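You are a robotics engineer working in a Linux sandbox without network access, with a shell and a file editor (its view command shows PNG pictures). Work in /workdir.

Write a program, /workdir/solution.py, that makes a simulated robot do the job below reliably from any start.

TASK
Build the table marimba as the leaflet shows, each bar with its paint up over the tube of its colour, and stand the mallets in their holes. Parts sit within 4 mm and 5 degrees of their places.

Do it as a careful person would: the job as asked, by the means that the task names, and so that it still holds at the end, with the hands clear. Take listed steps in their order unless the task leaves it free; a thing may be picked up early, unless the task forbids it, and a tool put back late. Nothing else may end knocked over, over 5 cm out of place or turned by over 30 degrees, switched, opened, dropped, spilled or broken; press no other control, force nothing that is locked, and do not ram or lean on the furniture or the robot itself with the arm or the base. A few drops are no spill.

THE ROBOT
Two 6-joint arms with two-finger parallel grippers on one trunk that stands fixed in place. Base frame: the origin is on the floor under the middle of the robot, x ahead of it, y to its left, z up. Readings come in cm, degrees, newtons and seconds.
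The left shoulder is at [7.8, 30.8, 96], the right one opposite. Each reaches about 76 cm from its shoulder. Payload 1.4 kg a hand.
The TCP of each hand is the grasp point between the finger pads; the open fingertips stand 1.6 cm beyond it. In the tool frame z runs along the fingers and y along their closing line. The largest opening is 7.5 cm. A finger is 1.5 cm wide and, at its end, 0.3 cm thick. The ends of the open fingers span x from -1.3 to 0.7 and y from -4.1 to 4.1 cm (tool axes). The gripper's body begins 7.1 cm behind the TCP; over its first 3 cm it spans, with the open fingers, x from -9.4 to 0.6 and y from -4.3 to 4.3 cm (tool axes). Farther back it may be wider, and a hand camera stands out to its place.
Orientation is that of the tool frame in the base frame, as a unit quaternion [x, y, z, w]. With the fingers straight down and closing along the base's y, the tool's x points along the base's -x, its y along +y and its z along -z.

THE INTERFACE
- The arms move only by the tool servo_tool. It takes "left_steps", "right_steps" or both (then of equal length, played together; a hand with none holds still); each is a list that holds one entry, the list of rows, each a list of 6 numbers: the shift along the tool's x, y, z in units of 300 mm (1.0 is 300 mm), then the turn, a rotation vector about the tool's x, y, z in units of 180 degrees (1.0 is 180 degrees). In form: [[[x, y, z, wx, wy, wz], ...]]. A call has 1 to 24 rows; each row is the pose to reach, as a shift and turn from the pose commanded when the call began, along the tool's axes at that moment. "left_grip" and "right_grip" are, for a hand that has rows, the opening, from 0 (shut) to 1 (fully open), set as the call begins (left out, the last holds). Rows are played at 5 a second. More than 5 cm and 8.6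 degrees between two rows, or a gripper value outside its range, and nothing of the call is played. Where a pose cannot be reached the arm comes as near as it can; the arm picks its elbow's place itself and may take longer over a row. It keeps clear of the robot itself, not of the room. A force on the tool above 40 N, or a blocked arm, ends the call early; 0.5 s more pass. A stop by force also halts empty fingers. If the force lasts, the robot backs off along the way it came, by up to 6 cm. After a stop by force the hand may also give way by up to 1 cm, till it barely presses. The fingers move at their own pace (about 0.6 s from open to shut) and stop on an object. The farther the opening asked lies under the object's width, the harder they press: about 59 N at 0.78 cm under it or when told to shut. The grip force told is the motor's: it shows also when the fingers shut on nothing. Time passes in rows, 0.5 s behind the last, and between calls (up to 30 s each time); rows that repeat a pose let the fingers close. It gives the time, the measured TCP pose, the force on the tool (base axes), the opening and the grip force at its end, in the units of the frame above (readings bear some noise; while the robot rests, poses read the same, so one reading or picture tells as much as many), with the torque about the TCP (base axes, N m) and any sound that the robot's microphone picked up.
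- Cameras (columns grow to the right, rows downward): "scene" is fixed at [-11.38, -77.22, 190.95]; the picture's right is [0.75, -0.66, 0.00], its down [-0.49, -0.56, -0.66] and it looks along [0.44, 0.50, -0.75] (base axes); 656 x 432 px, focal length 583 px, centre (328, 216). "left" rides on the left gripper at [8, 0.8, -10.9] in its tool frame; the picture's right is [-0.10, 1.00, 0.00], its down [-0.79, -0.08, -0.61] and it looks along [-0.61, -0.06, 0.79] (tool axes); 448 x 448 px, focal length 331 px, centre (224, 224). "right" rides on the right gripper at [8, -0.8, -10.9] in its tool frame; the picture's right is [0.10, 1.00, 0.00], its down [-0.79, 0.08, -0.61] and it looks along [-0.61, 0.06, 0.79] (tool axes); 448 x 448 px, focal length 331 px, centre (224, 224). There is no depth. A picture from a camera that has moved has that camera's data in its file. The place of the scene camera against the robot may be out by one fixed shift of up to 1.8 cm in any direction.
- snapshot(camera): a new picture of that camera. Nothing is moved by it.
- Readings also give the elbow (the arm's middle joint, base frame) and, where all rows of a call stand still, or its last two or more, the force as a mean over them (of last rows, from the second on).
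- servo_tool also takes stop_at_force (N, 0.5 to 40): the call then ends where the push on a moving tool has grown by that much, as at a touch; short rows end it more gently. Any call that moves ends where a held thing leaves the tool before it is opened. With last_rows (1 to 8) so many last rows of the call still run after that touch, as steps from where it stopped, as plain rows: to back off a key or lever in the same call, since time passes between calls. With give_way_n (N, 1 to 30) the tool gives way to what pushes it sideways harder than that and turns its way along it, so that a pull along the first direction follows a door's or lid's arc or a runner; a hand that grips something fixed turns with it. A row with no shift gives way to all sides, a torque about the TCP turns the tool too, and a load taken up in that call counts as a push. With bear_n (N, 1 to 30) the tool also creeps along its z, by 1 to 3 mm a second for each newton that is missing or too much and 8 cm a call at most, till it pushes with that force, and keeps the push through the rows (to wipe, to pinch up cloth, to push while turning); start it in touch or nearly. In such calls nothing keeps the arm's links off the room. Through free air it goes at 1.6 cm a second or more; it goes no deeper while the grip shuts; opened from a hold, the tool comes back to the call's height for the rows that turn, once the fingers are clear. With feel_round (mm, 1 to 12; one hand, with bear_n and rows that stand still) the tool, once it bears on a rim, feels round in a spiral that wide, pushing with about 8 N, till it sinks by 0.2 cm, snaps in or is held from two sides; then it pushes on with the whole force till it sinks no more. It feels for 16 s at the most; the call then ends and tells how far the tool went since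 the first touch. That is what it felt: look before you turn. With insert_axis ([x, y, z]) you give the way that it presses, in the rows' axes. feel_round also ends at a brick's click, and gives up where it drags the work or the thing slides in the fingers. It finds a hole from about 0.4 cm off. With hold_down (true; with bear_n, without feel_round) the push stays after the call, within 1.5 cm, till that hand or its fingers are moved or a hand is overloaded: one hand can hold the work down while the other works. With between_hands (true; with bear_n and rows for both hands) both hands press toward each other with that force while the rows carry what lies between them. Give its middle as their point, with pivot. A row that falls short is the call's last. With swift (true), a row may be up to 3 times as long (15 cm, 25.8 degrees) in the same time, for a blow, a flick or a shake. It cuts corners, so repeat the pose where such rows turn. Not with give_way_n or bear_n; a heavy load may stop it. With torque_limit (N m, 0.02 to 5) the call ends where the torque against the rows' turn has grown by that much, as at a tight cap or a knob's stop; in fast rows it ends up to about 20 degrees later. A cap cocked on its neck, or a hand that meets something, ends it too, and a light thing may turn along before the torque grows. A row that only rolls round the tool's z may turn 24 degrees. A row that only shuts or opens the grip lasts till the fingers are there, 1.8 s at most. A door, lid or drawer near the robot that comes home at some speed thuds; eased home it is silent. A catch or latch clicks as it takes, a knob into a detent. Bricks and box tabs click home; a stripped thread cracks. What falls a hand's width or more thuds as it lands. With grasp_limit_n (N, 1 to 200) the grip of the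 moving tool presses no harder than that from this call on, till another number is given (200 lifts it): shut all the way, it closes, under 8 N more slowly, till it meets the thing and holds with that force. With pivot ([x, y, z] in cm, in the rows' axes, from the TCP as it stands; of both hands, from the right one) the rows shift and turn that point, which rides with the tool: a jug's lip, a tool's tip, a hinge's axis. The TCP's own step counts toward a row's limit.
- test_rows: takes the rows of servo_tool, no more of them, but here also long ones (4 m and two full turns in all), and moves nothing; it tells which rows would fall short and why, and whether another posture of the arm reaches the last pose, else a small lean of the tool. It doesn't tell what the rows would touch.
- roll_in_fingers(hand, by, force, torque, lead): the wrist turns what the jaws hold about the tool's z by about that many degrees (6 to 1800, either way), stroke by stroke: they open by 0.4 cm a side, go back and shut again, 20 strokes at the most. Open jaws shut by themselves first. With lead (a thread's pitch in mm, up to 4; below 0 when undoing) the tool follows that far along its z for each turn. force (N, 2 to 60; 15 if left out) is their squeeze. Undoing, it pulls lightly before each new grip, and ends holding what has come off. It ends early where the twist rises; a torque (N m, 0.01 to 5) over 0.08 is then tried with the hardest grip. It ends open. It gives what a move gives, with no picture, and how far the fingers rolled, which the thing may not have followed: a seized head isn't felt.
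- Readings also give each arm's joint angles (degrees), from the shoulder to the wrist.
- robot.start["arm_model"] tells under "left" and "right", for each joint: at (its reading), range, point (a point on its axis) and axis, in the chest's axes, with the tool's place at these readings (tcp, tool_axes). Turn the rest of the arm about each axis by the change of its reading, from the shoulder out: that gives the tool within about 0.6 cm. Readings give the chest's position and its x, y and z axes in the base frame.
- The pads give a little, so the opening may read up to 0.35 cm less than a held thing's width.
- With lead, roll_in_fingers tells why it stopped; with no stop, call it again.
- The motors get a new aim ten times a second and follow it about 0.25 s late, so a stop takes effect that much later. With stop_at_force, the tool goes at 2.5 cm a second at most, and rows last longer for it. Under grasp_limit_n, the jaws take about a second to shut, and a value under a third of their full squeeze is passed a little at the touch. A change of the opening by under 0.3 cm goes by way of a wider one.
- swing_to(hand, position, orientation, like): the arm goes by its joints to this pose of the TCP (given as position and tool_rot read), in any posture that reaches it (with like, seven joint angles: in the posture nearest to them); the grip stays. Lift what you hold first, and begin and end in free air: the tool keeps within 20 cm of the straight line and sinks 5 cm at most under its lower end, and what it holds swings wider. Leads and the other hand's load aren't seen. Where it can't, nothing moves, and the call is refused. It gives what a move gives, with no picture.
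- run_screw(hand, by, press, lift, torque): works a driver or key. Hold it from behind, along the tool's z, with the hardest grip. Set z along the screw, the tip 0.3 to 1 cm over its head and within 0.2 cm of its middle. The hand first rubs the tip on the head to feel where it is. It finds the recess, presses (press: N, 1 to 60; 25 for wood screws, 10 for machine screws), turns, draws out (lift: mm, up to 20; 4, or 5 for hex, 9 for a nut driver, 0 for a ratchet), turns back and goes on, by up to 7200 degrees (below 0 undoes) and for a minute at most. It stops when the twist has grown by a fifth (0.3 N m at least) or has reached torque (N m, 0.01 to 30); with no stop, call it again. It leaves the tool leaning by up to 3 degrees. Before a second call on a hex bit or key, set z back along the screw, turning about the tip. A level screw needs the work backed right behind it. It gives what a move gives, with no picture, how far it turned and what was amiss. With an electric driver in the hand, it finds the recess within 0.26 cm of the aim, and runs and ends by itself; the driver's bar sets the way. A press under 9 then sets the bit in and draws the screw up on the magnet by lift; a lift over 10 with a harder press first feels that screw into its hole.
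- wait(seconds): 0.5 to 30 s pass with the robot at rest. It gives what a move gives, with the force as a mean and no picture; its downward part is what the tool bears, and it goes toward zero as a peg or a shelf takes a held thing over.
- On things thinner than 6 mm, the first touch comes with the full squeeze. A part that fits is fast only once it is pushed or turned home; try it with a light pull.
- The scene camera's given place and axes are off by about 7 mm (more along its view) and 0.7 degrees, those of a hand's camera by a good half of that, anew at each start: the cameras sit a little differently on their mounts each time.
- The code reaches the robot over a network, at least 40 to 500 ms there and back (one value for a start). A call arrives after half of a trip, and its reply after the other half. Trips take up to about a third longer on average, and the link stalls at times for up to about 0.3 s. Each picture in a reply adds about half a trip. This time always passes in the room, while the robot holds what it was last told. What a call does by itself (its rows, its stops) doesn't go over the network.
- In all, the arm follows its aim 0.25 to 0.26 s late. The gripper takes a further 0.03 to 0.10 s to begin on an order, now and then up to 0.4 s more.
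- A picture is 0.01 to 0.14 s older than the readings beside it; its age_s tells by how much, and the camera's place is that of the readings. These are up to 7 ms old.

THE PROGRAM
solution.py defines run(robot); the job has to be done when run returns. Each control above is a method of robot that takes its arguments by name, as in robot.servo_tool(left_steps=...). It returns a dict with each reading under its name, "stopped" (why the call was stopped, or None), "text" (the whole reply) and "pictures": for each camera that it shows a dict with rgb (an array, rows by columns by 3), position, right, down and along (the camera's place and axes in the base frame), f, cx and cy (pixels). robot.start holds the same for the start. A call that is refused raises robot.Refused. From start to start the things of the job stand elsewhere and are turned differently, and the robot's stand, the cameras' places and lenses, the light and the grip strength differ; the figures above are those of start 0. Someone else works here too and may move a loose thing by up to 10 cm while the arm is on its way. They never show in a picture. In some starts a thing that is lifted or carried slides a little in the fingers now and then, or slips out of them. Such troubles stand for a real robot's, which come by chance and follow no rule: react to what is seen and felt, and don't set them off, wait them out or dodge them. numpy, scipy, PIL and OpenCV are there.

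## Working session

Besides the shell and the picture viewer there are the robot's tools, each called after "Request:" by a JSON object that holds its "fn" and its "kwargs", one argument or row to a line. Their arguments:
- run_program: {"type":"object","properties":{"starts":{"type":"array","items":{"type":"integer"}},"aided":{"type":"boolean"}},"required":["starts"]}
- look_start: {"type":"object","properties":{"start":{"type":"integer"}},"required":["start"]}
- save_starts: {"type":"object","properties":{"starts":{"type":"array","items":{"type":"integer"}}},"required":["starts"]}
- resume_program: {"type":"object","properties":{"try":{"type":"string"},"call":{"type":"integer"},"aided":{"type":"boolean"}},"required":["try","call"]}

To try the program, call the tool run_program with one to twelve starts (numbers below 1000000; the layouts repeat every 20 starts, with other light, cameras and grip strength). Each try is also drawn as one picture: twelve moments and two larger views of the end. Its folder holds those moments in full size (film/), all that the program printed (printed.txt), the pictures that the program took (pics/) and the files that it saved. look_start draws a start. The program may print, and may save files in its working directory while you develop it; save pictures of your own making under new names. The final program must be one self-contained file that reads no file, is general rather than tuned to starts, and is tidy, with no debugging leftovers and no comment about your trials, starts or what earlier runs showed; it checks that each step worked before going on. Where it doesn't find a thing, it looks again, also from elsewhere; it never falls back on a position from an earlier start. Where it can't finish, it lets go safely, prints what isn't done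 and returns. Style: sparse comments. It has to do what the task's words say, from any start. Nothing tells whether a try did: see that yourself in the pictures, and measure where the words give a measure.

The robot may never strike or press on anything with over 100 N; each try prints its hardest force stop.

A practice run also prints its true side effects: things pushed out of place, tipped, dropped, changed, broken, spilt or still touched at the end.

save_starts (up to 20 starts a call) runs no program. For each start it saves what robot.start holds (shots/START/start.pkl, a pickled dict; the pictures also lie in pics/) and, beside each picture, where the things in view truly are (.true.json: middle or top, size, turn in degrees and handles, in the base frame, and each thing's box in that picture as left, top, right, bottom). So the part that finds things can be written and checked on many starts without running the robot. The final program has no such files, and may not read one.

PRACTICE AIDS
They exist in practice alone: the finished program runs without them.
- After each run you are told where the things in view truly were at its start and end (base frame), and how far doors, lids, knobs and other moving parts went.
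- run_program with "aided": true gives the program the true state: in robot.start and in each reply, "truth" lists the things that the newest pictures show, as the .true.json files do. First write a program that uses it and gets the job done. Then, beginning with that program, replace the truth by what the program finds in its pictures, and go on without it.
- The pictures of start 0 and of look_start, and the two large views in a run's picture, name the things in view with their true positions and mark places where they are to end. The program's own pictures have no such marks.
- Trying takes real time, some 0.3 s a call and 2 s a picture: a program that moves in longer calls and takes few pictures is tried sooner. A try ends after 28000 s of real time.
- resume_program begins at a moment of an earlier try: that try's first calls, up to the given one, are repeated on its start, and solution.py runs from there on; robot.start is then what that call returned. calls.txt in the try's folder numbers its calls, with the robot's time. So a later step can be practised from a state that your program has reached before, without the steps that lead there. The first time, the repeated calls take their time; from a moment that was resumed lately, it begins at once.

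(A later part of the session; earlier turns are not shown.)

```bash
cd /workdir/dev; ls; wc -l src/*.py; grep -n "def drag" -A75 src/i_job.py src/h_hands.py src/g_motion.py | head -150
```

```text
an7.py
an9.py
arm1.py
ba.py
bak
base0.py
base1.py
build.py
cal.py
crop.py
crop2.py
cs.py
cs2.py
cs3.py
dr.py
e1.py
e2.py
e3.py
e_.py
ed.py
f1.txt
f2.txt
fake.py
fit0.py
fs0.py
fs1.py
fs2.py
fs3.py
fs4.py
ft.py
grid.py
hooks.py
kin.py
lay.py
lg.sh
m.py
mod0.py
mont.py
mv.py
off.py
par.json
pv.py
q0.py
q1.py
q2.py
q3.py
q4.py
q5.py
q6.py
q7.py
q8.py
q9.py
r1.py
r2.py
r3.py
r4.py
r5.py
r6.py
res.sh
show.py
sm.py
src
t1.py
t2.py
t3.py
t4.py
t5.py
t6.py
t7.py
t_c.py
t_c2.py
t_e.py
t_fing.py
t_fing2.py
t_geo.py
t_m.py
t_m2.py
t_m3.py
t_n.py
t_p.py
t_q.py
t_s.py
t_w.py
t_z.py
top.py
unused.py
v1.py
vis0.py
x1.py
x2.py
x3.py
x4.py
x5.py
x6.py
x_dr.py
x_drop.py
x_exp.py
x_m1.py
x_now.py
x_res.py
x_slip.py
zoom.py
   134 src/a_geo.py
   257 src/b_shapes.py
   161 src/c_view.py
   115 src/d_belief.py
   103 src/e_arm.py
   286 src/f_world.py
   259 src/g_motion.py
   311 src/h_hands.py
   304 src/i_job.py
  1930 total
src/i_job.py:129:    def drag(self, bar, stroke):
src/i_job.py-130-        arm, self.doubted = stroke.arm, [bar]
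src/i_job.py-131-        self.take_turn(arm)
src/i_job.py-132-        self.travel(arm, self.hover(arm, bar.world() @ stroke.path[0], 3.5), 0)
src/i_job.py-133-        bar.nudge(0.3, 1)
src/i_job.py-134-        for height in (1.4, 0):
src/i_job.py-135-            self.watch(arm, bar)
src/i_job.py-136-            self.glide({arm: shift(z=height) @ bar.world() @ stroke.path[0]}, 0.6)
src/i_job.py-137-        before = bar.world()
src/i_job.py-138-        path, push = before @ stroke.path, np.subtract(stroke.push, [0, 0, 0.7 * self.missed_strokes])
src/i_job.py-139-        self.glide({arm: path[0]}, push=push * [0, 0, 1])
src/i_job.py-140-        self.glide({arm: path[1:]}, 0.45, push)  # in a faster stroke the fingertip hops over the bar
src/i_job.py-141-        self.glide({arm: [path[-1], self.hover(arm, path[-1], 4)]})
src/i_job.py-142-        bar.T, bar.found = bar.T @ stroke.passes[-1], False
src/i_job.py-143-        self.search(bar)
src/i_job.py-144-        self.missed_strokes = min(self.missed_strokes + 1, 2) if gap_between(before, bar.world())[0] < 0.6 else 0
src/i_job.py-145-
src/i_job.py-146-    def weigh(self, thing, seat):
src/i_job.py-147-        obstacles = self.obstacles([thing])
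src/i_job.py-148-        return (self.options(thing, thing.world(), obstacles),
src/i_job.py-149-                self.options(thing, self.frame.world() @ seat.pose, obstacles, 0.3, seat.release))
src/i_job.py-150-
src/i_job.py-151-    def plans(self, thing, seat):
src/i_job.py-152-        if thing.kind == 'rail':
src/i_job.py-153-            return self.pin_plan(thing, self.frame.world() @ seat.pose)
src/i_job.py-154-        return [self.link(thing, *self.weigh(thing, seat))]
src/i_job.py-155-
src/i_job.py-156-    def work_closer(self, bar, keep_free):
src/i_job.py-157-        """Swings the bar, or first clears a part out of its way; False if neither can be done."""
src/i_job.py-158-        stroke = self.stroke(bar)
src/i_job.py-159-        if stroke.arm and not self.clear(self.room_for(bar, stroke), self.nearer_parts(bar, stroke.arm), keep_free):
src/i_job.py-160-            self.drag(bar, stroke)
src/i_job.py-161-        return bool(stroke.arm)
src/i_job.py-162-
src/i_job.py-163-    def clear(self, room, parts, keep_free=()):
src/i_job.py-164-        """Moves the first of the parts that is in the room and can be moved; False if there is none."""
src/i_job.py-165-        return any(room.distance(place(part.world(), part.shape.edges[::2, 0])[None], 0)[0] < 0.8
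src/i_job.py-166-                   and self.shift_toward(part, seat_of(part.kind, part.number), 0, [room, *keep_free]) for part in parts)
src/i_job.py-167-
src/i_job.py-168-    def shift_toward(self, thing, seat, least, keep_free=()):
src/i_job.py-169-        """One step on the table that makes the thing easier to mount than a score; False if there is none."""
src/i_job.py-170-        here, there = self.weigh(thing, seat)
src/i_job.py-171-        if least > there.ease.max():
src/i_job.py-172-            return False
src/i_job.py-173-        plan, taken, middle = Plan(-1), Solids.join([self.lanes(thing), *keep_free]), MIDDLE.moved(self.frame.world())
src/i_job.py-174-        if keep_free:
src/i_job.py-175-            plan = self.stopover(thing, here, there, Solids.join([taken, middle]), 0.5)
src/i_job.py-176-        if plan.score < 0.1:
src/i_job.py-177-            plan = self.stopover(thing, here, there, taken)
src/i_job.py-178-        if plan.score <= 0 and thing.fallen:
src/i_job.py-179-            plan = self.stopover(thing, here, there, Solids(), 0.3)
src/i_job.py-180-        stuck = max(plan.score, least) <= 0
src/i_job.py-181-        if stuck and not keep_free and here.ease.max() > 0 and self.clear(middle, [t for t in self.loose_parts() if t is not thing]):
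src/i_job.py-182-            return True
src/i_job.py-183-        awkward = stuck or plan.score < 0.3 and here.ease.max() < 0.6
src/i_job.py-184-        if awkward and thing.kind == 'bar' and thing.parent is self.table and not thing.fallen and self.work_closer(thing, keep_free):
src/i_job.py-185-            return True
src/i_job.py-186-        if plan.score > least:
src/i_job.py-187-            self.set_down(thing, plan)
src/i_job.py-188-        return plan.score > least
src/i_job.py-189-
src/i_job.py-190-    def advance(self, jobs):
src/i_job.py-191-        """Does the easiest thing that brings a part nearer to its seat. Fallen parts come first, as they may lie on others."""
src/i_job.py-192-        self.doubted, due = [], [thing for _, thing in jobs]
src/i_job.py-193-        for thing in [self.frame] + due:
src/i_job.py-194-            if not thing.found:
src/i_job.py-195-                return self.search(thing)
src/i_job.py-196-            if thing.parent is self.frame and not thing.fallen:
src/i_job.py-197-                thing.fallen = True
src/i_job.py-198-                return self.confirm(thing)
src/i_job.py-199-        if not any(rail.parent is self.frame for rail in self.rails):
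src/i_job.py-200-            self.draw_in()
src/i_job.py-201-        for thing in self.loose_parts():
src/i_job.py-202-            if thing.fallen and thing not in due and self.shift_toward(thing, seat_of(thing.kind, thing.number), 0):
src/i_job.py-203-                return
src/i_job.py-204-        choices = [(self.plans(thing, seat), seat, thing) for seat, thing in jobs]
```

```bash
cd /workdir/dev; cat src/a_geo.py src/b_shapes.py
```

```text
"""Builds the table marimba in the leaflet's order: tubes, rails, bars, mallets.

Lengths are in cm and angles in degrees. Poses are 4 x 4 matrices, or stacks of them.
"""
import itertools
from collections import deque, namedtuple
from contextlib import suppress
from functools import partial

import cv2
import numpy as np
from scipy.spatial import ConvexHull
from scipy.spatial.transform import Rotation

X, Y, Z = 0, 1, 2
RAD = np.pi / 180
RANDOM = np.random.default_rng(1)


# ---------------------------------------------------------------- poses

def shift(x=0.0, y=0.0, z=0.0):
    p = np.stack(np.broadcast_arrays(x, y, z), -1)
    T = np.zeros(p.shape[:-1] + (4, 4)) + np.eye(4)
    T[..., :3, 3] = p
    return T


def turn(axis, degrees):
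    a, i, j = np.radians(degrees), (axis + 1) % 3, (axis + 2) % 3
    T = np.zeros(np.shape(a) + (4, 4)) + np.eye(4)
    T[..., i, i] = T[..., j, j] = np.cos(a)
    T[..., j, i], T[..., i, j] = np.sin(a), -np.sin(a)
    return T


def pose(rotation, position):
    T = shift(*np.moveaxis(np.asarray(position, float), -1, 0))
    T[..., :3, :3] = rotation.as_matrix()
    return T


def inv(T):
    return np.linalg.inv(T)


def place(T, points):
    return np.asarray(points, float) @ np.swapaxes(T[..., :3, :3], -1, -2) + (T[..., None, :3, 3] if T.ndim > 2 else T[:3, 3])


def exp(twist):
    return pose(Rotation.from_rotvec(twist[..., 3:] * RAD), twist[..., :3])


def log(T):
    return np.concatenate([T[..., :3, 3], Rotation.from_matrix(T[..., :3, :3]).as_rotvec() / RAD], -1)


def adjoint(T):
    R = T[:3, :3]
    return np.block([[R, np.cross(T[:3, 3], R.T).T * RAD], [np.zeros((3, 3)), R]])


def norm(v):
    return np.linalg.norm(v, axis=-1)


def unit(v):
    return v / np.maximum(norm(v), 1e-9)[..., None]


def yaw_of(T):
    return np.arctan2(T[..., Y, X], T[..., X, X]) / RAD


def lean_of(T):
    return np.arccos(np.clip(T[..., Z, Z], -1, 1)) / RAD


def between(A, B, steps):
    """Poses on the straight way from A to B, at the fractions in steps."""
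    return A @ exp(np.outer(steps, log(inv(A) @ B)))


def grid(*axes):
    return [a.ravel() for a in np.meshgrid(*axes, indexing='ij')]


DOWN = turn(Y, 180)


def reaching(heading, tilt):
    """Tool attitude with level jaws, the fingers leaning from straight down toward the heading."""
    return turn(Z, heading) @ turn(Y, -np.asarray(tilt, float)) @ DOWN


# ---------------------------------------------------------------- arm kinematics

UPPER, FORE, WRIST = 26.4, 25.22, 7.4
TOOL = DOWN @ shift(4.4, 0, 16.63)
JOINT_AXES = (Z, Y, Y, Y, X, Z)
JOINT_LOW = np.array([-100, -40, 0, -74, -88, -118])
JOINT_HIGH = np.array([100, 118, 160, 101, 88, 118])
LINKS = (np.eye(4), shift(x=2), shift(z=UPPER), shift(z=FORE), DOWN @ shift(z=-WRIST), np.eye(4))


def joint_frames(base, q):
    frames, T = [], base
    for k, axis in enumerate(JOINT_AXES):
        T = T @ LINKS[k] @ turn(axis, q[..., k])
        frames.append(T)
    return frames + [T @ TOOL]


def forward(base, q):
    return joint_frames(base, q)[-1]


def inverse(base, T):
    """Joint angles for a tool pose, and the room left to the nearest limit (below 0: out of reach)."""
    W = inv(base) @ T @ inv(TOOL)
    yaw = np.arctan2(W[..., Y, 3], W[..., X, 3]) / RAD
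    W = turn(Z, -yaw) @ W
    swing = -np.arcsin(np.clip(W[..., Y, Z], -1, 1)) / RAD
    pitch = np.arctan2(-W[..., X, Z], -W[..., Z, Z]) % (2 * np.pi)
    roll = np.arctan2(W[..., Y, X], W[..., Y, Y]) / RAD
    out, up = W[..., X, 3] - 2 - WRIST * np.sin(pitch), W[..., Z, 3] - WRIST * np.cos(pitch)
    span = np.hypot(out, up)
    bend = np.arccos(np.clip((span ** 2 - UPPER ** 2 - FORE ** 2) / (2 * UPPER * FORE), -1, 1))
    lift = np.arctan2(out, up) - np.arctan2(FORE * np.sin(bend), UPPER + FORE * np.cos(bend))
    q = np.stack([yaw, lift / RAD, bend / RAD, (pitch - lift - bend) / RAD, swing, roll], -1)
    return q, np.minimum(np.minimum(q - JOINT_LOW, JOINT_HIGH - q)[..., [0, 1, 3, 4, 5]].min(-1),
                         np.minimum(5 * (UPPER + FORE - span), JOINT_HIGH[2] - q[..., 2]))


# ---------------------------------------------------------------- shapes

PAINTS = ('red', 'orange', 'yellow', 'green', 'teal', 'blue', 'purple', 'white')
SLOT_Y = (3.5 - np.arange(8)) * 4.4
FEET, SHELF_TOP, BOARD_TOP, BOARD_Y, DOWEL_TOP = 0.2, 9.49, 11.18, 20.0, 12.45
DOWEL_X = {1: 5.48, -1: 3.46}
TUBE_HEIGHT = (7.8, 6.95, 6.22, 5.86, 5.21, 4.67, 4.16, 3.92)
COLLAR, COLLAR_RADIUS = 1.4, 1.95
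RAIL_TOP, FELT_TOP, PIN_TOP, END_PIN, RAIL_HOLE = 1.6, 1.88, 3.9, 15.42, 20.03
BAR_LENGTH = 19 - 0.8 * np.arange(8)
BAR_WIDTH, BAR_TOP = 3.53, 1.16
MALLET_HALF, MALLET_HEAD, MALLET_LEVEL, MALLET_DEPTH = 9.4, 8.1, 2.3, 3.95
FACES = 14


def ring(radius, z, count, x=0.0, y=0.0):
    a = np.arange(count) * 2 * np.pi / count
    return np.c_[x + radius * np.cos(a), y + radius * np.sin(a), np.full(count, z)]


def corners(x0, x1, y0, y1, z):
    return np.array([[x0, y0, z], [x1, y0, z], [x1, y1, z], [x0, y1, z]], float)


class Solids:
    """Convex bodies, each as its planes and a ball round it."""

    def __init__(self, planes=(), balls=()):
        self.planes, self.balls = np.reshape(planes, (-1, FACES, 4)), np.reshape(balls, (-1, 4))

    @staticmethod
    def hull(points):
        planes = np.unique(ConvexHull(points).equations.round(5), axis=0)
        assert len(planes) <= FACES
        middle = (points.min(0) + points.max(0)) / 2
        return Solids(np.resize(planes, (FACES, 4)), [*middle, norm(points - middle).max()])

    @staticmethod
    def join(many):
        many = [Solids(), *many]
        return Solids(np.concatenate([s.planes for s in many]), np.concatenate([s.balls for s in many]))

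    def moved(self, T, grow=0.0):
        return Solids(self.planes @ inv(T) - [0, 0, 0, grow], np.c_[place(T, self.balls[:, :3]), self.balls[:, 3] + grow])

    def free_share(self, points):
        """How much of the way from an eye at the origin to each point is free."""
        centre, radius = self.balls[:, :3], self.balls[:, 3]
        along, share = unit(points) @ centre.T, np.ones(len(points))
        i, k = np.nonzero(((centre ** 2).sum(1) - along ** 2 < radius ** 2) & (along - radius < norm(points)[:, None]))
        rate = (self.planes[k, :, :3] @ points[i, :, None])[..., 0]
        t = -(self.planes[k, :, 3] + 0.03) / np.where(abs(rate) < 1e-9, 1e-9, rate)
        enter, leave = np.where(rate < 0, t, 0).max(1, initial=0), np.where(rate >= 0, t, 1).min(1, initial=1)
        np.minimum.at(share, i[enter < leave], enter[enter < leave])
        return share

    def hide(self, points):
        return self.free_share(points) < 1

    def surface(self, count):
        """Points spread evenly over the bodies' outside, and the outward direction at each."""
        low, high = (self.balls[:, :3] - self.balls[:, 3:]).min(0), (self.balls[:, :3] + self.balls[:, 3:]).max(0)
        points = np.c_[tuple(grid(*(np.arange(a, b, 0.3) for a, b in zip(low, high))))]
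        points = points[abs(self.distance(points[:, None], 0) - 0.15) < 0.15]
        points = points[np.linspace(0, len(points) - 1, count).astype(int)]
        heights = np.moveaxis(self.planes @ np.c_[points, np.ones(count)].T, -1, 0)
        body = heights.max(2).argmin(1)
        planes = self.planes[body, heights[np.arange(count), body].argmax(1)]
        return points - heights.max(2).min(1)[:, None] * planes[:, :3], planes[:, :3]

    def tops(self, points):
        """The height of the highest body over each point (x, y), or 0."""
        top = np.zeros(len(points))
        for planes, ball in zip(self.planes, self.balls):
            i = np.nonzero(norm(points - ball[:2]) < ball[3])[0]
            rate = np.where(abs(planes[:, Z]) < 1e-6, 1e-6, planes[:, Z])
            z = -(points[i] @ planes[:, :2].T + planes[:, 3]) / rate
            high, low = np.where(rate > 0, z, 99).min(1), np.where(rate < 0, z, -99).max(1)
            top[i] = np.maximum(top[i], high * (high > low))
        return top

    def distance(self, points, radii, most=3.0):
        """The least gap between the bodies and each set of balls in a stack."""
        flat = points.reshape(-1, 3)
        radii = np.broadcast_to(radii, points.shape[:-1]).ravel()
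        gap = np.full(len(flat), most)
        low, high = flat.min(0), flat.max(0)
        for planes, ball in zip(self.planes, self.balls):
            if norm(ball[:3] - np.clip(ball[:3], low, high)) < ball[3] + radii.max() + most:
                i = np.nonzero(((flat - ball[:3]) ** 2).sum(1) < (ball[3] + radii + most) ** 2)[0]
                gap[i] = np.minimum(gap[i], (planes[:, :3] @ flat[i].T + planes[:, 3:]).max(0) - radii[i])
        return gap.reshape(points.shape[:-1]).min(-1)


class Shape:
    """What a thing shows (edges, round outlines, coloured spots), the room that it fills, and its holes or tip (probes)."""

    def __init__(self):
        self.edges, self.rods, self.balls, self.probes = np.zeros((0, 2, 3)), [], [], []
        self.spots, self.colours = np.zeros((0, 3)), np.zeros(0, str)
        self.solids, self.fences, self.skin = Solids(), Solids(), np.zeros((0, 3))
        self.painted = None  # tells which points of its surface have the first of its two colours

    def path(self, points, closed=True, step=0.25):
        points = np.asarray(points, float)
        for a, b in list(zip(points, np.roll(points, -1, 0)))[:None if closed else -1]:
            n = max(1, round(norm(b - a) / step))
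            middles = a + np.outer((np.arange(n) + 0.5) / n, b - a)
            self.edges = np.r_[self.edges, np.stack([middles, np.tile((b - a) / n, (n, 1))], 1)]

    def circle(self, radius, z, count=32, x=0.0, y=0.0):
        self.path(ring(radius / np.cos(np.pi / count), z, count, x, y), step=9)

    def fill(self, points, opaque=True):
        if opaque:
            self.solids = Solids.join([self.solids, Solids.hull(points)])
        self.fences = Solids.join([self.fences, Solids.hull(points)])
        self.skin = np.r_[self.skin, points]

    def prism(self, base, height, step=0.25):
        top = base + [0, 0, height]
        self.fill(np.r_[base, top])
        self.path(base, step=step)
        self.path(top, step=step)
        for a, b in zip(base, top):
            self.path([a, b], False)

    def rod(self, radius, z0, z1, x=0.0, y=0.0, opaque=None):
        count = max(3, round((z1 - z0) / 0.3))
        self.rods += [(x, y, z0 + (z1 - z0) * (k + 0.5) / count, radius, (z1 - z0) / count) for k in range(count)]
        if opaque is not None:
            self.fill(np.r_[ring(radius, z0, 12, x, y), ring(radius, z1, 12, x, y)], opaque)

    def paint(self, colour, points):
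        self.spots, self.colours = np.r_[self.spots, points], np.r_[self.colours, [colour] * len(points)]

    def outline(self, eye):
        """Edge points and the step along the edge at each, as seen from the eye."""
        found = [self.edges]
        if self.rods:
            rods = np.array(self.rods)
            to_eye = (eye - rods[:, :3]) * [1, 1, 0]
            c = np.minimum(rods[:, 3] / norm(to_eye), 1)[:, None]
            for side in (1, -1):
                out = c * unit(to_eye) + side * np.sqrt(1 - c * c) * np.cross([0, 0, 1], unit(to_eye))
                found.append(np.stack([rods[:, :3] + rods[:, 3:4] * out, rods[:, 4:] * [0, 0, side]], 1))
        for centre, radius in self.balls:
            c, to_eye = radius / norm(eye - centre), unit(eye - centre)
            u = unit(np.cross(to_eye, [0.3, 0.5, 0.8]))
            out = ring(radius * np.sqrt(max(1 - c * c, 0)), 0, 32) @ [u, np.cross(to_eye, u), to_eye]
            found.append(np.stack([centre + c * radius * to_eye + out, np.cross(to_eye, out) * np.pi / 16], 1))
        return np.moveaxis(np.concatenate(found), 1, 0)


def frame_shape():
    s = Shape()
    for side, half in ((1, 7.6), (-1, 5.63)):
        s.prism(corners(-half, half, side * 19, side * 21, FEET), BOARD_TOP - FEET, 0.35)
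        s.circle(0.55, BOARD_TOP, 16, 0, side * BOARD_Y)
        for x in (DOWEL_X[side], -DOWEL_X[side]):
            s.rod(0.3, BOARD_TOP, DOWEL_TOP - 0.3, x, side * BOARD_Y)
            s.fill(np.r_[ring(0.35, BOARD_TOP, 4, x, side * BOARD_Y), ring(0.35, DOWEL_TOP, 4, x, side * BOARD_Y)], False)
        s.paint('wood', [[-half, side * BOARD_Y, z] for z in (2, 5, 8, 10)])
    s.prism(corners(-2.8, 2.8, -19, 19, SHELF_TOP - 0.96), 0.96, 0.5)
    s.prism(corners(-4.96, 4.96, -19, 19, FEET), 1.35, 0.6)
    front = np.array([[1, 0, 0, 0], [-0.05, 1, 0, 0], [0, 0, 1, 0], [-6.36, 0, 0, 1]]).T
    s.prism(place(front, corners(0, 0.95, -19, 19, 7.39)), 3.06, 0.5)
    for k, y in enumerate(SLOT_Y):
        s.circle(1.725 - 0.048 * k, SHELF_TOP, 32, 0, y)
        diamond = np.array([[0, 1.58, 0], [0, 0, 1.03], [0, -1.58, 0], [0, 0, -1.03]])
        s.path(place(front, diamond + [0, y, 8.79]), step=0.35)
        s.paint(PAINTS[k], place(front, diamond * 0.35 + [0, y, 8.79]))
        s.paint('wood', [[-3.5, y, FEET + 1.35]])
    return s


def tube_shape(k):
    s, top = Shape(), TUBE_HEIGHT[k]
    for radius, z in ((COLLAR_RADIUS, top), (1.375 - 0.05 * k, top), (COLLAR_RADIUS, top - COLLAR), (1.57 - 0.05 * k, 0)):
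        s.circle(radius, z)
    s.probes.append([0, 0, 0])
    s.rod(COLLAR_RADIUS, top - COLLAR, top, opaque=True)
    s.rod(1.69 - 0.05 * k, 0.2, top - COLLAR, opaque=True)
    s.paint(PAINTS[k], np.r_[ring(1.65 - 0.025 * k, top, 10), ring(COLLAR_RADIUS, top - 0.6, 10)])
    s.paint('bamboo', np.r_[ring(1.69 - 0.05 * k, (top - COLLAR) / 2, 6), ring(1.69 - 0.05 * k, 0.7, 6), ring(0.8, 0, 3), [[0, 0, top]]])
    s.painted = lambda x, y, z: (z > top - COLLAR - 0.01) & (np.hypot(x, y) > 1.3 - 0.05 * k)
    return s


def rail_shape(sides=(1, -1)):
    s, reach = Shape(), np.array([-(-1 in sides), 1 in sides])
    s.prism(corners(-0.7, 0.7, *21.3 * reach, 0), RAIL_TOP, 0.4)
    s.prism(corners(-0.5, 0.5, *18 * reach, RAIL_TOP), FELT_TOP - RAIL_TOP, 0.5)
    for side in sides:
        s.circle(0.33, RAIL_TOP, 12, 0, side * RAIL_HOLE)
        s.paint('wood', [[x, side * y, RAIL_TOP] for x in (-0.45, 0.45) for y in (18.6, 19.3, 20.8)])
        s.probes.append([0, side * RAIL_HOLE, 0])
        for y in side * SLOT_Y[:4] * END_PIN / SLOT_Y[0]:
            s.rod(0.15, FELT_TOP, PIN_TOP - 0.2, 0, y)
            s.fill(np.r_[ring(0.2, FELT_TOP, 4, 0, y), ring(0.2, PIN_TOP, 4, 0, y)], False)
            s.paint('felt', [[0, y - 1.4, FELT_TOP], [0, y + 1.4, FELT_TOP]])
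    s.painted = lambda x, y, z: z < RAIL_TOP + 0.01
    return s


def bar_shape(k):
    s, half, w = Shape(), BAR_LENGTH[k] / 2, BAR_WIDTH / 2
    s.prism(corners(-half, half, -w, w, 0), BAR_TOP)
    for side in (1, -1):
        s.path([[side * (half - 2.4), -w, BAR_TOP], [side * (half - 2.4), w, BAR_TOP]], False)
        for z in (0, BAR_TOP):
            s.circle(0.28, z, 10, side * 0.556 * half)
        s.probes.append([side * 0.556 * half, 0, 0])
        s.paint(PAINTS[k], corners(side * (half - 1.8), side * (half - 0.6), -1.1, 1.1, BAR_TOP))
        s.paint('rosewood', np.r_[corners(side * (half - 3.1), side * 1.5, -1.1, 1.1, BAR_TOP),
                                  corners(side * (half - 0.8), side * 2.5, -1.1, 1.1, 0)])
    s.painted = lambda x, y, z: (abs(x) > half - 2.4) & (z > BAR_TOP - 0.01)
    return s


def mallet_shape():
    s = Shape()
    s.rod(0.5, 0.4 - MALLET_HALF, MALLET_HEAD - 1.2, opaque=True)
    s.probes.append([0, 0, -MALLET_HALF])
    s.balls = [(np.array([0, 0, MALLET_HEAD]), 1.25), (np.array([0, 0, 0.5 - MALLET_HALF]), 0.5)]
    s.fill(np.r_[ring(1.2, MALLET_HEAD, 6), [[0, 0, MALLET_HEAD - 1.2], [0, 0, MALLET_HEAD + 1.2]]])
    s.paint('rubber', np.r_[ring(1.2, MALLET_HEAD, 8), ring(0.85, MALLET_HEAD + 0.85, 6), ring(0.85, MALLET_HEAD - 0.85, 6)])
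    s.paint('beech', np.concatenate([ring(0.5, z, 4) for z in (-8.5, -7, -3, 0, 3, 6.3)]))
    s.painted = lambda x, y, z: z > MALLET_HEAD - 1.2
    return s


def rest_shape():
    s = Shape()
    s.prism(corners(-6.9, 6.9, -1.6, 1.6, 0), 0.4)
    for x, y in itertools.product((-5.5, 5.5), (-1.05, 1.05)):
        s.prism(corners(x - 0.5, x + 0.5, y - 0.5, y + 0.5, 0.4), 2.2)
    s.paint('beech', np.r_[corners(-5.5, 5.5, -1.05, 1.05, 2.6), corners(-3, 3, -1.2, 1.2, 0.4)])
    return s


FINGER = np.array([[0.84, 2.27, -5.5], [0.57, 0.75, -1.15], [0.55, 0.27, 1.6], [0.47, 0.02, 1.6], [-0.55, 0.02, 1.6],
                   [-1.68, 0.01, 0.37], [-3.1, 0.1, -1.33], [-6.1, 0.09, -3.83],
                   [0.6, 0.2, -5.5], [-7.5, 0.1, -5.5], [-7.5, 2.2, -5.5], [-0.55, 0.25, 1.6]])


def finger_shape(opening):
    s = Shape()
    for side in (1, -1):
        f = (FINGER + [0, opening / 2, 0]) * [1, side, 1]
        s.fill(f[[1, 2, 3, 4, 5, 6, 8, 11]])
        s.fill(f[[0, 1, 6, 7, 8, 9, 10]])
        s.path(f[:8], False, 0.12)
    s.fill(np.r_[corners(-9.4, 0.9, -4.6, 4.6, -5.6), corners(-9.4, 0.9, -4.6, 4.6, -13)])
    return s
```

```bash
cd /workdir/dev; cat src/e_arm.py src/g_motion.py
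```

```text
# ---------------------------------------------------------------- arms

FULL_OPENING = 7.5
MOUNT_TURN = {1: (-28.47, -31.36, 91.82), -1: (-30.58, -27.7, 81.12)}
DRAG = np.array([0.28, 1.0, 0.47, 0.45, 0.36, 0.32])  # joint friction: how far each joint trails its command
STIFFNESS = np.array([140, 140, 140, 17.5, 17.5, 17.5])  # N cm for each degree
SAG = np.array([0, 0.1, 0.2, 0, 0, 0])
PART_WEIGHT = 0.35


def camera_pose(picture):
    return pose(Rotation.from_matrix(np.c_[picture['right'], picture['down'], picture['along']]), picture['position'])


def tool_pose(reply, name):
    return pose(Rotation.from_quat(reply[name + '_tool_rot']), reply[name + '_position'])


def camera_mount(side):
    return exp(np.r_[8, 0.8 * side, -10.9, MOUNT_TURN[side]])


def hand_balls(opening, side):
    """Balls (x, y, z, radius) that fill the hand, in the tool's frame."""
    edges = [(0, 1, 4), (1, 2, 5), (3, 8, 8), (4, 5, 3), (5, 7, 5), (11, 10, 6), (0, 10, 4)]
    finger = np.concatenate([np.linspace(FINGER[a], FINGER[b], n) for a, b, n in edges]) + [0, opening / 2, 0]
    body = np.c_[tuple(grid([-0.9, -4.4, -7.9], [-2.9, 0, 2.9], [-7.8, -11]))]
    camera = place(camera_mount(side), np.c_[tuple(grid([-1.4, 0, 1.4], [-1.4, 1.4], [-0.6, -1.7]))])
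    parts = ((np.r_[finger, finger * [1, -1, 1]], 0), (body, 1.9), (camera, 1.2),
             ([[5.5, 0.4 * side, -12], [2.5, 0, -12]], 1.5), ([[-4.4, 0, -15.5]], 4.2))
    return np.concatenate([np.c_[points, np.full(len(points), radius)] for points, radius in parts])


class Arm:
    def __init__(self, belief, start, name):
        self.name, self.side = name, 1 if name == 'left' else -1
        self.base = shift(6, 30 * self.side, 96)
        self.command = tool_pose(start, name)
        self.mount = camera_mount(self.side)
        self.joints = Joints(belief, self.base, inverse(self.base, self.command)[0])
        self.hand = Node(belief, self.joints, np.eye(4), spread(0.2, 0.3))
        self.camera = Node(belief, self.hand, self.mount, spread(0.4, 0.3))
        self.held, self.fingers_seen, self.lead, self.gain = None, 0, np.zeros(6), 0.3
        self.read(start)

    def read(self, reply):
        self.opening = reply[self.name + '_width']
        self.moved_to(tool_pose(reply, self.name))

    def moved_to(self, reading):
        """Takes a new reading. What the offsets don't explain is known less well the farther the arm went."""
        q = inverse(self.base, reading)[0]
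        way = abs(q - self.joints.q).max()
        keep = np.exp(-way / 30 - min(way, 0.5) / 25)
        self.joints.move(q)
        self.hand.T = exp(keep * log(self.hand.T))
        self.hand.belief.fade(self.hand.slot, keep, (1 - keep ** 2) * spread(0.2, 0.3))

    def pose(self):
        return self.hand.world()

    def solve(self, T):
        """True joint angles for true hand poses, and the room to the limits of the motors."""
        q, room = inverse(self.base, T @ inv(self.hand.T))
        motor = q - self.joints.offset
        room = np.minimum(room, np.minimum(motor - JOINT_LOW, JOINT_HIGH - motor)[..., [0, 1, 3, 4, 5]].min(-1))
        return q, room

    def at(self, q):
        return forward(self.base, q) @ self.hand.T

    def balls(self, T, opening=None):
        """Centres and radii of the balls that fill the arm at a stack of hand poses."""
        hand = hand_balls(self.opening if opening is None else opening, self.side)
        frames = joint_frames(self.base, self.solve(T)[0])
        elbow, wrist, swivel = (frames[k][..., :3, 3] for k in (2, 3, 4))
        links = [swivel, (swivel + wrist) / 2] + [wrist + (elbow - wrist) * t for t in np.linspace(0, 1, 6)]
        motor = place(frames[4], [[6.2, 0, 0]])
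        return np.concatenate([place(T, hand[:, :3]), motor, np.stack(links, -2)], -2), np.r_[hand[:, 3], 3.5, [4.2] * len(links)]

    def trim(self, q):
        """Rows are relative: a steady miss of the aim means that the robot's command differs from the one noted here."""
        miss = log(inv(forward(self.base, q)) @ self.joints.world())
        self.command = self.command @ exp(self.gain * np.clip(miss, -1.5, 1.5))
        self.gain = max(0.6 * self.gain, 0.2)

    def strain(self, q, push):
        """How far the joints' commands must lie beyond the joints for the fingertips to push with a force."""
        *frames, tool = joint_frames(self.base, q)
        tip = place(tool, [0, 0, 1.6])
        return np.array([np.cross(tip - T[:3, 3], push) @ T[:3, axis] for T, axis in zip(frames, JOINT_AXES)]) / STIFFNESS

    def commands(self, path, push):
        """Tool poses to command for a path of true joint angles. Each joint's command leads it by its friction."""
        way, true, play = [], self.joints.true(), np.array([self.joints.play, 0, 0, 0, 0, 0])
        push = np.add(push, [0, 0, PART_WEIGHT if self.held else 0])
        for q in path:
            going = abs(q - true) > 0.04
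            self.lead, true = np.where(going, np.sign(q - true), self.lead), np.where(going, q, true)
            play[0] = -Joints.PLAY * self.lead[0] if going[0] else play[0]
            way.append(true - self.joints.offset - play - SAG + self.lead * DRAG + self.strain(q, push))
        return forward(self.base, np.maximum(way + way[-1:], np.where(np.arange(6) == 2, 4, -999)))

# ---------------------------------------------------------------- moving

GAP = 2.2  # what a travelling arm keeps from all else


class Trouble(Exception):
    """A step did not work as planned."""


class Lost(Trouble):
    """A thing cannot be found."""


class Blocked(Trouble):
    """There is no free way to a pose."""


def eased(count):
    t = np.arange(1, count + 1) / count
    return (t + t * t * (3 - 2 * t)) / 2


def gap_between(A, B):
    d = log(inv(A) @ B)
    return norm(d[..., :3]), norm(d[..., 3:])


def mileage(poses):
    shifts, turns = gap_between(poses[:-1], poses[1:])
    return np.r_[0, np.cumsum(np.maximum(shifts, turns / 2))]


class Rig(Finder):
    def play(self, moves, grips=None):
        """Plays commanded poses, {arm: stack}. Returns False if the robot stopped short."""
        length = max(map(len, moves.values()))
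        ways = {arm: np.concatenate([[arm.command], way] + [way[-1:]] * (length - len(way))) for arm, way in moves.items()}
        splits = np.ceil(np.max([np.array(gap_between(w[:-1], w[1:])) / [[4.6], [8]] for w in ways.values()], (0, 1)) + 1e-6)
        ways = {arm: np.concatenate([between(a, b, np.arange(1, n + 1) / n) for a, b, n in zip(w, w[1:], splits)])
                for arm, w in ways.items()}
        for rows in np.array_split(np.arange(int(splits.sum())), np.ceil(splits.sum() / 24)):
            call = {arm.name + '_steps': [(log(inv(arm.command) @ way[rows]) / np.repeat([30, 180], 3)).tolist()]
                    for arm, way in ways.items()}
            call.update({arm.name + '_grip': float(np.clip(w / FULL_OPENING, 0, 1)) for arm, w in (grips or {}).items()})
            reply = self.robot.servo_tool(**call)
            short = bool(reply['stopped']) or 'as far as' in reply['text'] or 'now the measured' in reply['text']
            for arm in self.arms:
                arm.read(reply)
                if arm in ways:
                    arm.command, arm.gain = (tool_pose(reply, arm.name), 0.8) if short else (ways[arm][rows[-1]], arm.gain)
            if short:
                return False
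        return True

    def follow(self, paths, grips=None, push=(0, 0, 0)):
        """Follows paths of true joint angles, {arm: stack}, pushing with a force."""
        if not self.play({arm: arm.commands(path, push) for arm, path in paths.items()}, grips):
            raise Trouble('an arm was stopped on its way')
        for arm, path in paths.items():
            if not np.any(push) and not (arm.held and len(paths) > 1):
                arm.trim(path[-1])

    def glide(self, goals, pace=1.5, push=(0, 0, 0)):
        """Moves hands along straight lines, through one goal or a list of them."""
        goals = {arm: np.concatenate([[arm.pose()], np.reshape(g, (-1, 4, 4))]) for arm, g in goals.items()}
        counts = np.max([np.array(gap_between(g[:-1], g[1:])) / [[pace], [3 * pace]] for g in goals.values()], (0, 1))
        paths = {}
        for arm, g in goals.items():
            paths[arm], room = arm.solve(np.concatenate([between(a, b, eased(int(n) + 2)) for a, b, n in zip(g, g[1:], counts)]))
            if room.min() < min(0, arm.solve(g[0])[1] - 0.5):
                raise Trouble(f'the {arm.name} arm cannot reach that far')
        self.follow(paths, push=push)

    def grip(self, grips):
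        self.play({arm: np.array([arm.command] * 3) for arm in grips}, grips)

    def obstacles(self, but=()):
        things = [t for t in self.known(but) if not any(t is arm.held for arm in self.arms)]
        return Solids.join([t.shape.fences.moved(t.world()) for t in things])

    def clearance(self, arm, poses, obstacles, opening=None, load=None, ground=1):
        """The gap between the arm, with its load, and all else, at each hand pose."""
        centres, radii = arm.balls(poses, opening)
        if load:
            points = load.shape.outline(np.array([99.0, 0, 0]))[0][::5]
            centres = np.concatenate([centres, place(poses @ load.T, points)], 1)
            radii = np.r_[radii, np.zeros(len(points))]
        return np.minimum(obstacles.distance(centres, radii), ground * ((centres[..., Z] - radii).min(1) - self.table.T[Z, 3]))

    def apart(self, arm, poses, other_pose=None):
        """The gap to the other arm."""
        other = self.arms[arm is self.arms[0]]
        mine, theirs = arm.balls(poses), other.balls((other.pose() if other_pose is None else other_pose).reshape(-1, 4, 4))
        a, b = np.nonzero(mine[1])[0], np.nonzero(theirs[1])[0]
        return (norm(mine[0][:, a, None] - theirs[0][:, None, b]) - mine[1][a, None] - theirs[1][b]).min((1, 2))

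    def raised(self, arm, T, height):
        """The pose lifted to a height, and drawn in toward the shoulder as far as the reach demands."""
        inward = unit((arm.base - T)[:3, 3] * [1, 1, 0])
        poses = shift(*(np.outer([0, 1, 2, 4, 6, 9, -3, -6], inward) + [0, 0, max(height - T[Z, 3], 0)]).T) @ T
        ok = arm.solve(poses)[1] > 1
        return poses[ok.argmax()] if ok.any() else T

    def ways(self, arm, stops, swing):
        """Paths of joint angles through the stops over ever higher tops, in straight lines or in one swing."""
        def straight(*poses):
            return np.concatenate([arm.solve(between(a, b, np.linspace(0, 1, 2 + int(mileage(np.array([a, b]))[1]))))[0]
                                   for a, b in zip(poses, poses[1:])])

        start, goal = stops[0], stops[-1]
        for height in [0, *np.arange(min(start[Z, 3], goal[Z, 3]) + 2.5, 106, 2.5)]:
            tops = [self.raised(arm, T, height) for T in stops]
            up, down = straight(start, tops[0]), straight(tops[-1], goal)
            steps = int(abs(down[0] - up[-1]) @ [1, 1, 0.7, 0.4, 0.3, 0.2]) + 2
            yield np.r_[up, np.linspace(up[-1], down[0], steps) if swing else straight(*tops), down]

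    def lack(self, arm, path, obstacles, opening):
        """The room that the arm lacks at each point of a path. Near the ends it may be as close to things as it is there."""
        poses = arm.at(path)
        way, (x, _, z) = mileage(poses), poses[:, :3, 3].T
        gaps, room = self.clearance(arm, poses, obstacles, opening, arm.held), arm.solve(poses)[1]
        wanted = np.minimum(gaps[0] + 0.3 * np.maximum(way - 3, 0), gaps[-1] + 0.3 * np.maximum(way[-1] - way - 3, 0)).clip(None, GAP)
        lacks = (wanted - gaps, 2 - self.apart(arm, poses), min(room[0], room[-1], 1) - 0.5 - room, z - 114,
                 x - max(x[0], x[-1], self.frame.T[X, 3]) - 3, min(x[0], x[-1], self.frame.T[X, 3] - 18 if arm.held else 25) - x - 1)
        return np.max(lacks, 0).clip(0)

    def skim(self, arm, path, obstacles):
        """The path lowered as far as the things under it allow, so that a load has not far to fall."""
        poses = arm.at(path)
        free, lowest = np.arange(1, len(path) - 1), poses[:, Z, 3].copy()
        while len(free):
            lower = shift(z=lowest[free] - 0.6 - poses[free, Z, 3]) @ poses[free]
            gaps = np.minimum(self.clearance(arm, lower, obstacles, load=arm.held), self.apart(arm, lower))
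            free = free[(gaps > GAP - 0.3) & (arm.solve(lower)[1] > 1)]
            lowest[free] -= 0.6
        level = mileage(shift(z=-poses[:, Z, 3]) @ poses)
        heights = np.minimum((lowest - 2.5 * abs(level[:, None] - level)).max(1), poses[:, Z, 3])
        return arm.solve(shift(z=heights - poses[:, Z, 3]) @ poses)[0]

    def low_route(self, arm, goal, obstacles):
        """Of the free ways in straight lines, the one that keeps the load lowest, or None."""
        def risk(path):
            poses = arm.at(path)
            return np.diff(mileage(poses)) @ (poses[1:, Z, 3] - poses[:, Z, 3].min() + 2)

        start, paths = arm.pose(), []
        for via in [[]] + [[shift(-back) @ T] for T in between(start, goal, [0.35, 0.7, 1]) for back in (5, 11, 17)]:
            free = (p for p in self.ways(arm, [start, *via, goal], False) if self.lack(arm, p, obstacles, arm.opening).max() < 0.15)
            paths += [self.skim(arm, path, obstacles) for path in itertools.islice(free, 1)]
        return min(paths, key=risk, default=None)

    def route(self, arm, goal, opening):
        """A path of joint angles to the goal that keeps clear of everything, or None. The best plain path is bent till it does."""
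        obstacles = self.obstacles()
        best, lack = self.low_route(arm, goal, obstacles) if arm.held else None, np.array([np.inf])
        if best is not None:
            return best
        judge = partial(self.lack, arm, obstacles=obstacles, opening=max(arm.opening, opening or 0))
        for path in self.ways(arm, [arm.pose(), goal], True):
            best, lack = min((best, lack), (path, judge(path)), key=lambda p: (p[1] ** 2).sum())
            if lack.max() < 0.15:
                break
        t = np.linspace(0, 1, len(best))
        for _ in range(250):
            if lack.max() < 0.15:
                break
            worst, width = np.clip(RANDOM.choice(t, p=lack / lack.sum()), 0.03, 0.97), RANDOM.uniform(0.15, 0.7)
            bump = np.interp(t, [max(worst - width, 0), worst, min(worst + width, 1)], [0, 1, 0])
            path = best + np.outer(bump, RANDOM.normal(size=6) * [3, 4, 6, 6, 5, 8] * RANDOM.uniform(0.3, 1.3))
            best, lack = min((best, lack), (path, judge(path)), key=lambda p: (p[1] ** 2).sum())
        if lack.max() < 0.9:
            return self.skim(arm, best, obstacles) if arm.held else best

    def travel(self, arm, goal, opening=None):
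        path = self.route(arm, goal, opening) if arm.solve(goal)[1] > 0 else None
        if path is None:
            raise Blocked(f'no free way for the {arm.name} arm')
        way = np.r_[0, np.cumsum(np.maximum(np.diff(mileage(arm.at(path))), 0.6 * abs(np.diff(path[:, :3], axis=0)).max(1)))]
        speed = np.minimum(np.minimum(way + 1.5, way[-1] - way) / 2.4 + 0.4, 2.4 if arm.held else 3.2)  # after a brisk stop the arm sways
        time = np.r_[0, np.cumsum(2 * np.diff(way) / (speed[1:] + speed[:-1]) + 1e-9)]
        moments = np.linspace(0, time[-1], int(time[-1]) + 2)[1:]
        self.follow({arm: np.array([np.interp(moments, time, q) for q in path.T]).T}, None if opening is None else {arm: opening})

    def park(self, arm):
        goal = shift(30, 42 * arm.side, 100) @ reaching(15 * arm.side, 0)
        if gap_between(arm.pose(), goal)[0] > 5:
            self.travel(arm, goal)

    def take_turn(self, arm):
        self.park(self.arms[arm is self.arms[0]])

    def look_from(self, arm, T, wanted):
        self.take_turn(arm)
        with suppress(Blocked):
            self.travel(arm, T, 0)
            return self.look(arm, wanted)
        return []

    def view_from(self, arm, x, y, z, tilt, wanted):
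        heading = np.arctan2(y - arm.base[Y, 3], x - arm.base[X, 3]) / RAD * 0.6
        poses = shift(x, y, z) @ reaching(heading, np.arange(tilt, 60))
        return self.look_from(arm, poses[(arm.solve(poses)[1] > 4).argmax()], wanted)

    def peek(self, point, distance, wanted, swing=0.0):
        """Looks at a point from a distance, with the arm that can do so best."""
        heading, tilt = grid(np.arange(-60, 61, 15), np.arange(-30, 41, 10))
        obstacles, best = self.obstacles(), (0, None, None)
        for arm in self.arms:
            to_point = point - arm.base[:3, 3]
            attitudes = reaching(np.arctan2(to_point[Y], to_point[X]) / RAD + heading, tilt)
            poses = shift(*point) @ attitudes @ shift(*-place(arm.mount, [0, -0.2 * distance, distance]))
            scores = np.minimum(arm.solve(poses)[1] / 10, 1) * (self.clearance(arm, poses, obstacles, 0, ground=0.5) > 2)
            scores *= 1 - abs(heading - swing) / 200 - abs(tilt + 10) / 150 - norm(arm.pose()[:3, 3] - point) / 400
            if scores.max() > best[0]:
                best = scores.max(), arm, poses[scores.argmax()]
        return self.look_from(*best[1:], wanted) if best[1] else []

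    def confirm(self, thing):
        """Looks at a fallen thing from two more sides, as one picture tells its height and slant badly."""
        middle = place(thing.world(), thing.shape.solids.balls[0, :3])
        for swing in (50, -50):
            self.peek(middle, 23, [], swing)
        find = self.locate(thing)
        thing.fallen = not find.straight
        return find.witnesses > 1

    def search(self, thing):
        """Looks for the thing: round where it was last, then all over the table."""
        near = [partial(self.peek, thing.world()[:3, 3], distance, [thing], swing) for distance, swing in ((26, 0), (34, 40), (34, -40))]
        far = [partial(self.view_from, *view, [thing]) for view in sum(self.viewpoints(), [])]
        self.sights.clear()
        for look in near * bool(thing.parent) + far:
            if thing in look() and (not thing.fallen or self.confirm(thing)):
                return
            thing.found, thing.fallen = False, thing is not self.frame
        raise Lost(f'the {thing.name} is nowhere to be seen')

    def missing(self):
        return [t for t in self.things if not t.found]

    def viewpoints(self):
        """Arms and hand places (x, y, z, tilt) that together show the table, the most telling ones first."""
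        x0, y0 = self.frame.T[:2, 3] if self.frame.found else (62, 3)
        rounds = (((-10, 14, 97, 10), (-24, 10, 95, -5), (-26, 36, 97, -5), (-10, 35, 94, 5)),
                  ((-31, 20, 94, -12), (-30, 46, 94, -12), (-18, 50, 96, 0), (-18, 25, 97, 0), (-4, 28, 95, 20), (-18, 0, 99, 0)),
                  ((-12, 48, 100, 15), (-33, 33, 101, -15), (-32, 4, 98, -15), (-8, 5, 100, 25), (-22, 56, 102, 0)))
        return [[(arm, x0 + x, y0 + y * arm.side, z, tilt) for arm in self.arms[::-1] for x, y, z, tilt in views] for views in rounds]

    def survey(self):
        for arm in self.arms:
            self.digest(arm, View(self.robot.start['pictures'][arm.name]), [])
        self.view_from(self.arms[1], 47, -9, 100, 5, [self.frame])
        first, *later = self.viewpoints()
        for view in first:
            self.view_from(*view, self.missing())
        for view in later[0][::-1] + later[1]:
            if self.missing():
                self.view_from(*view, self.missing())
```

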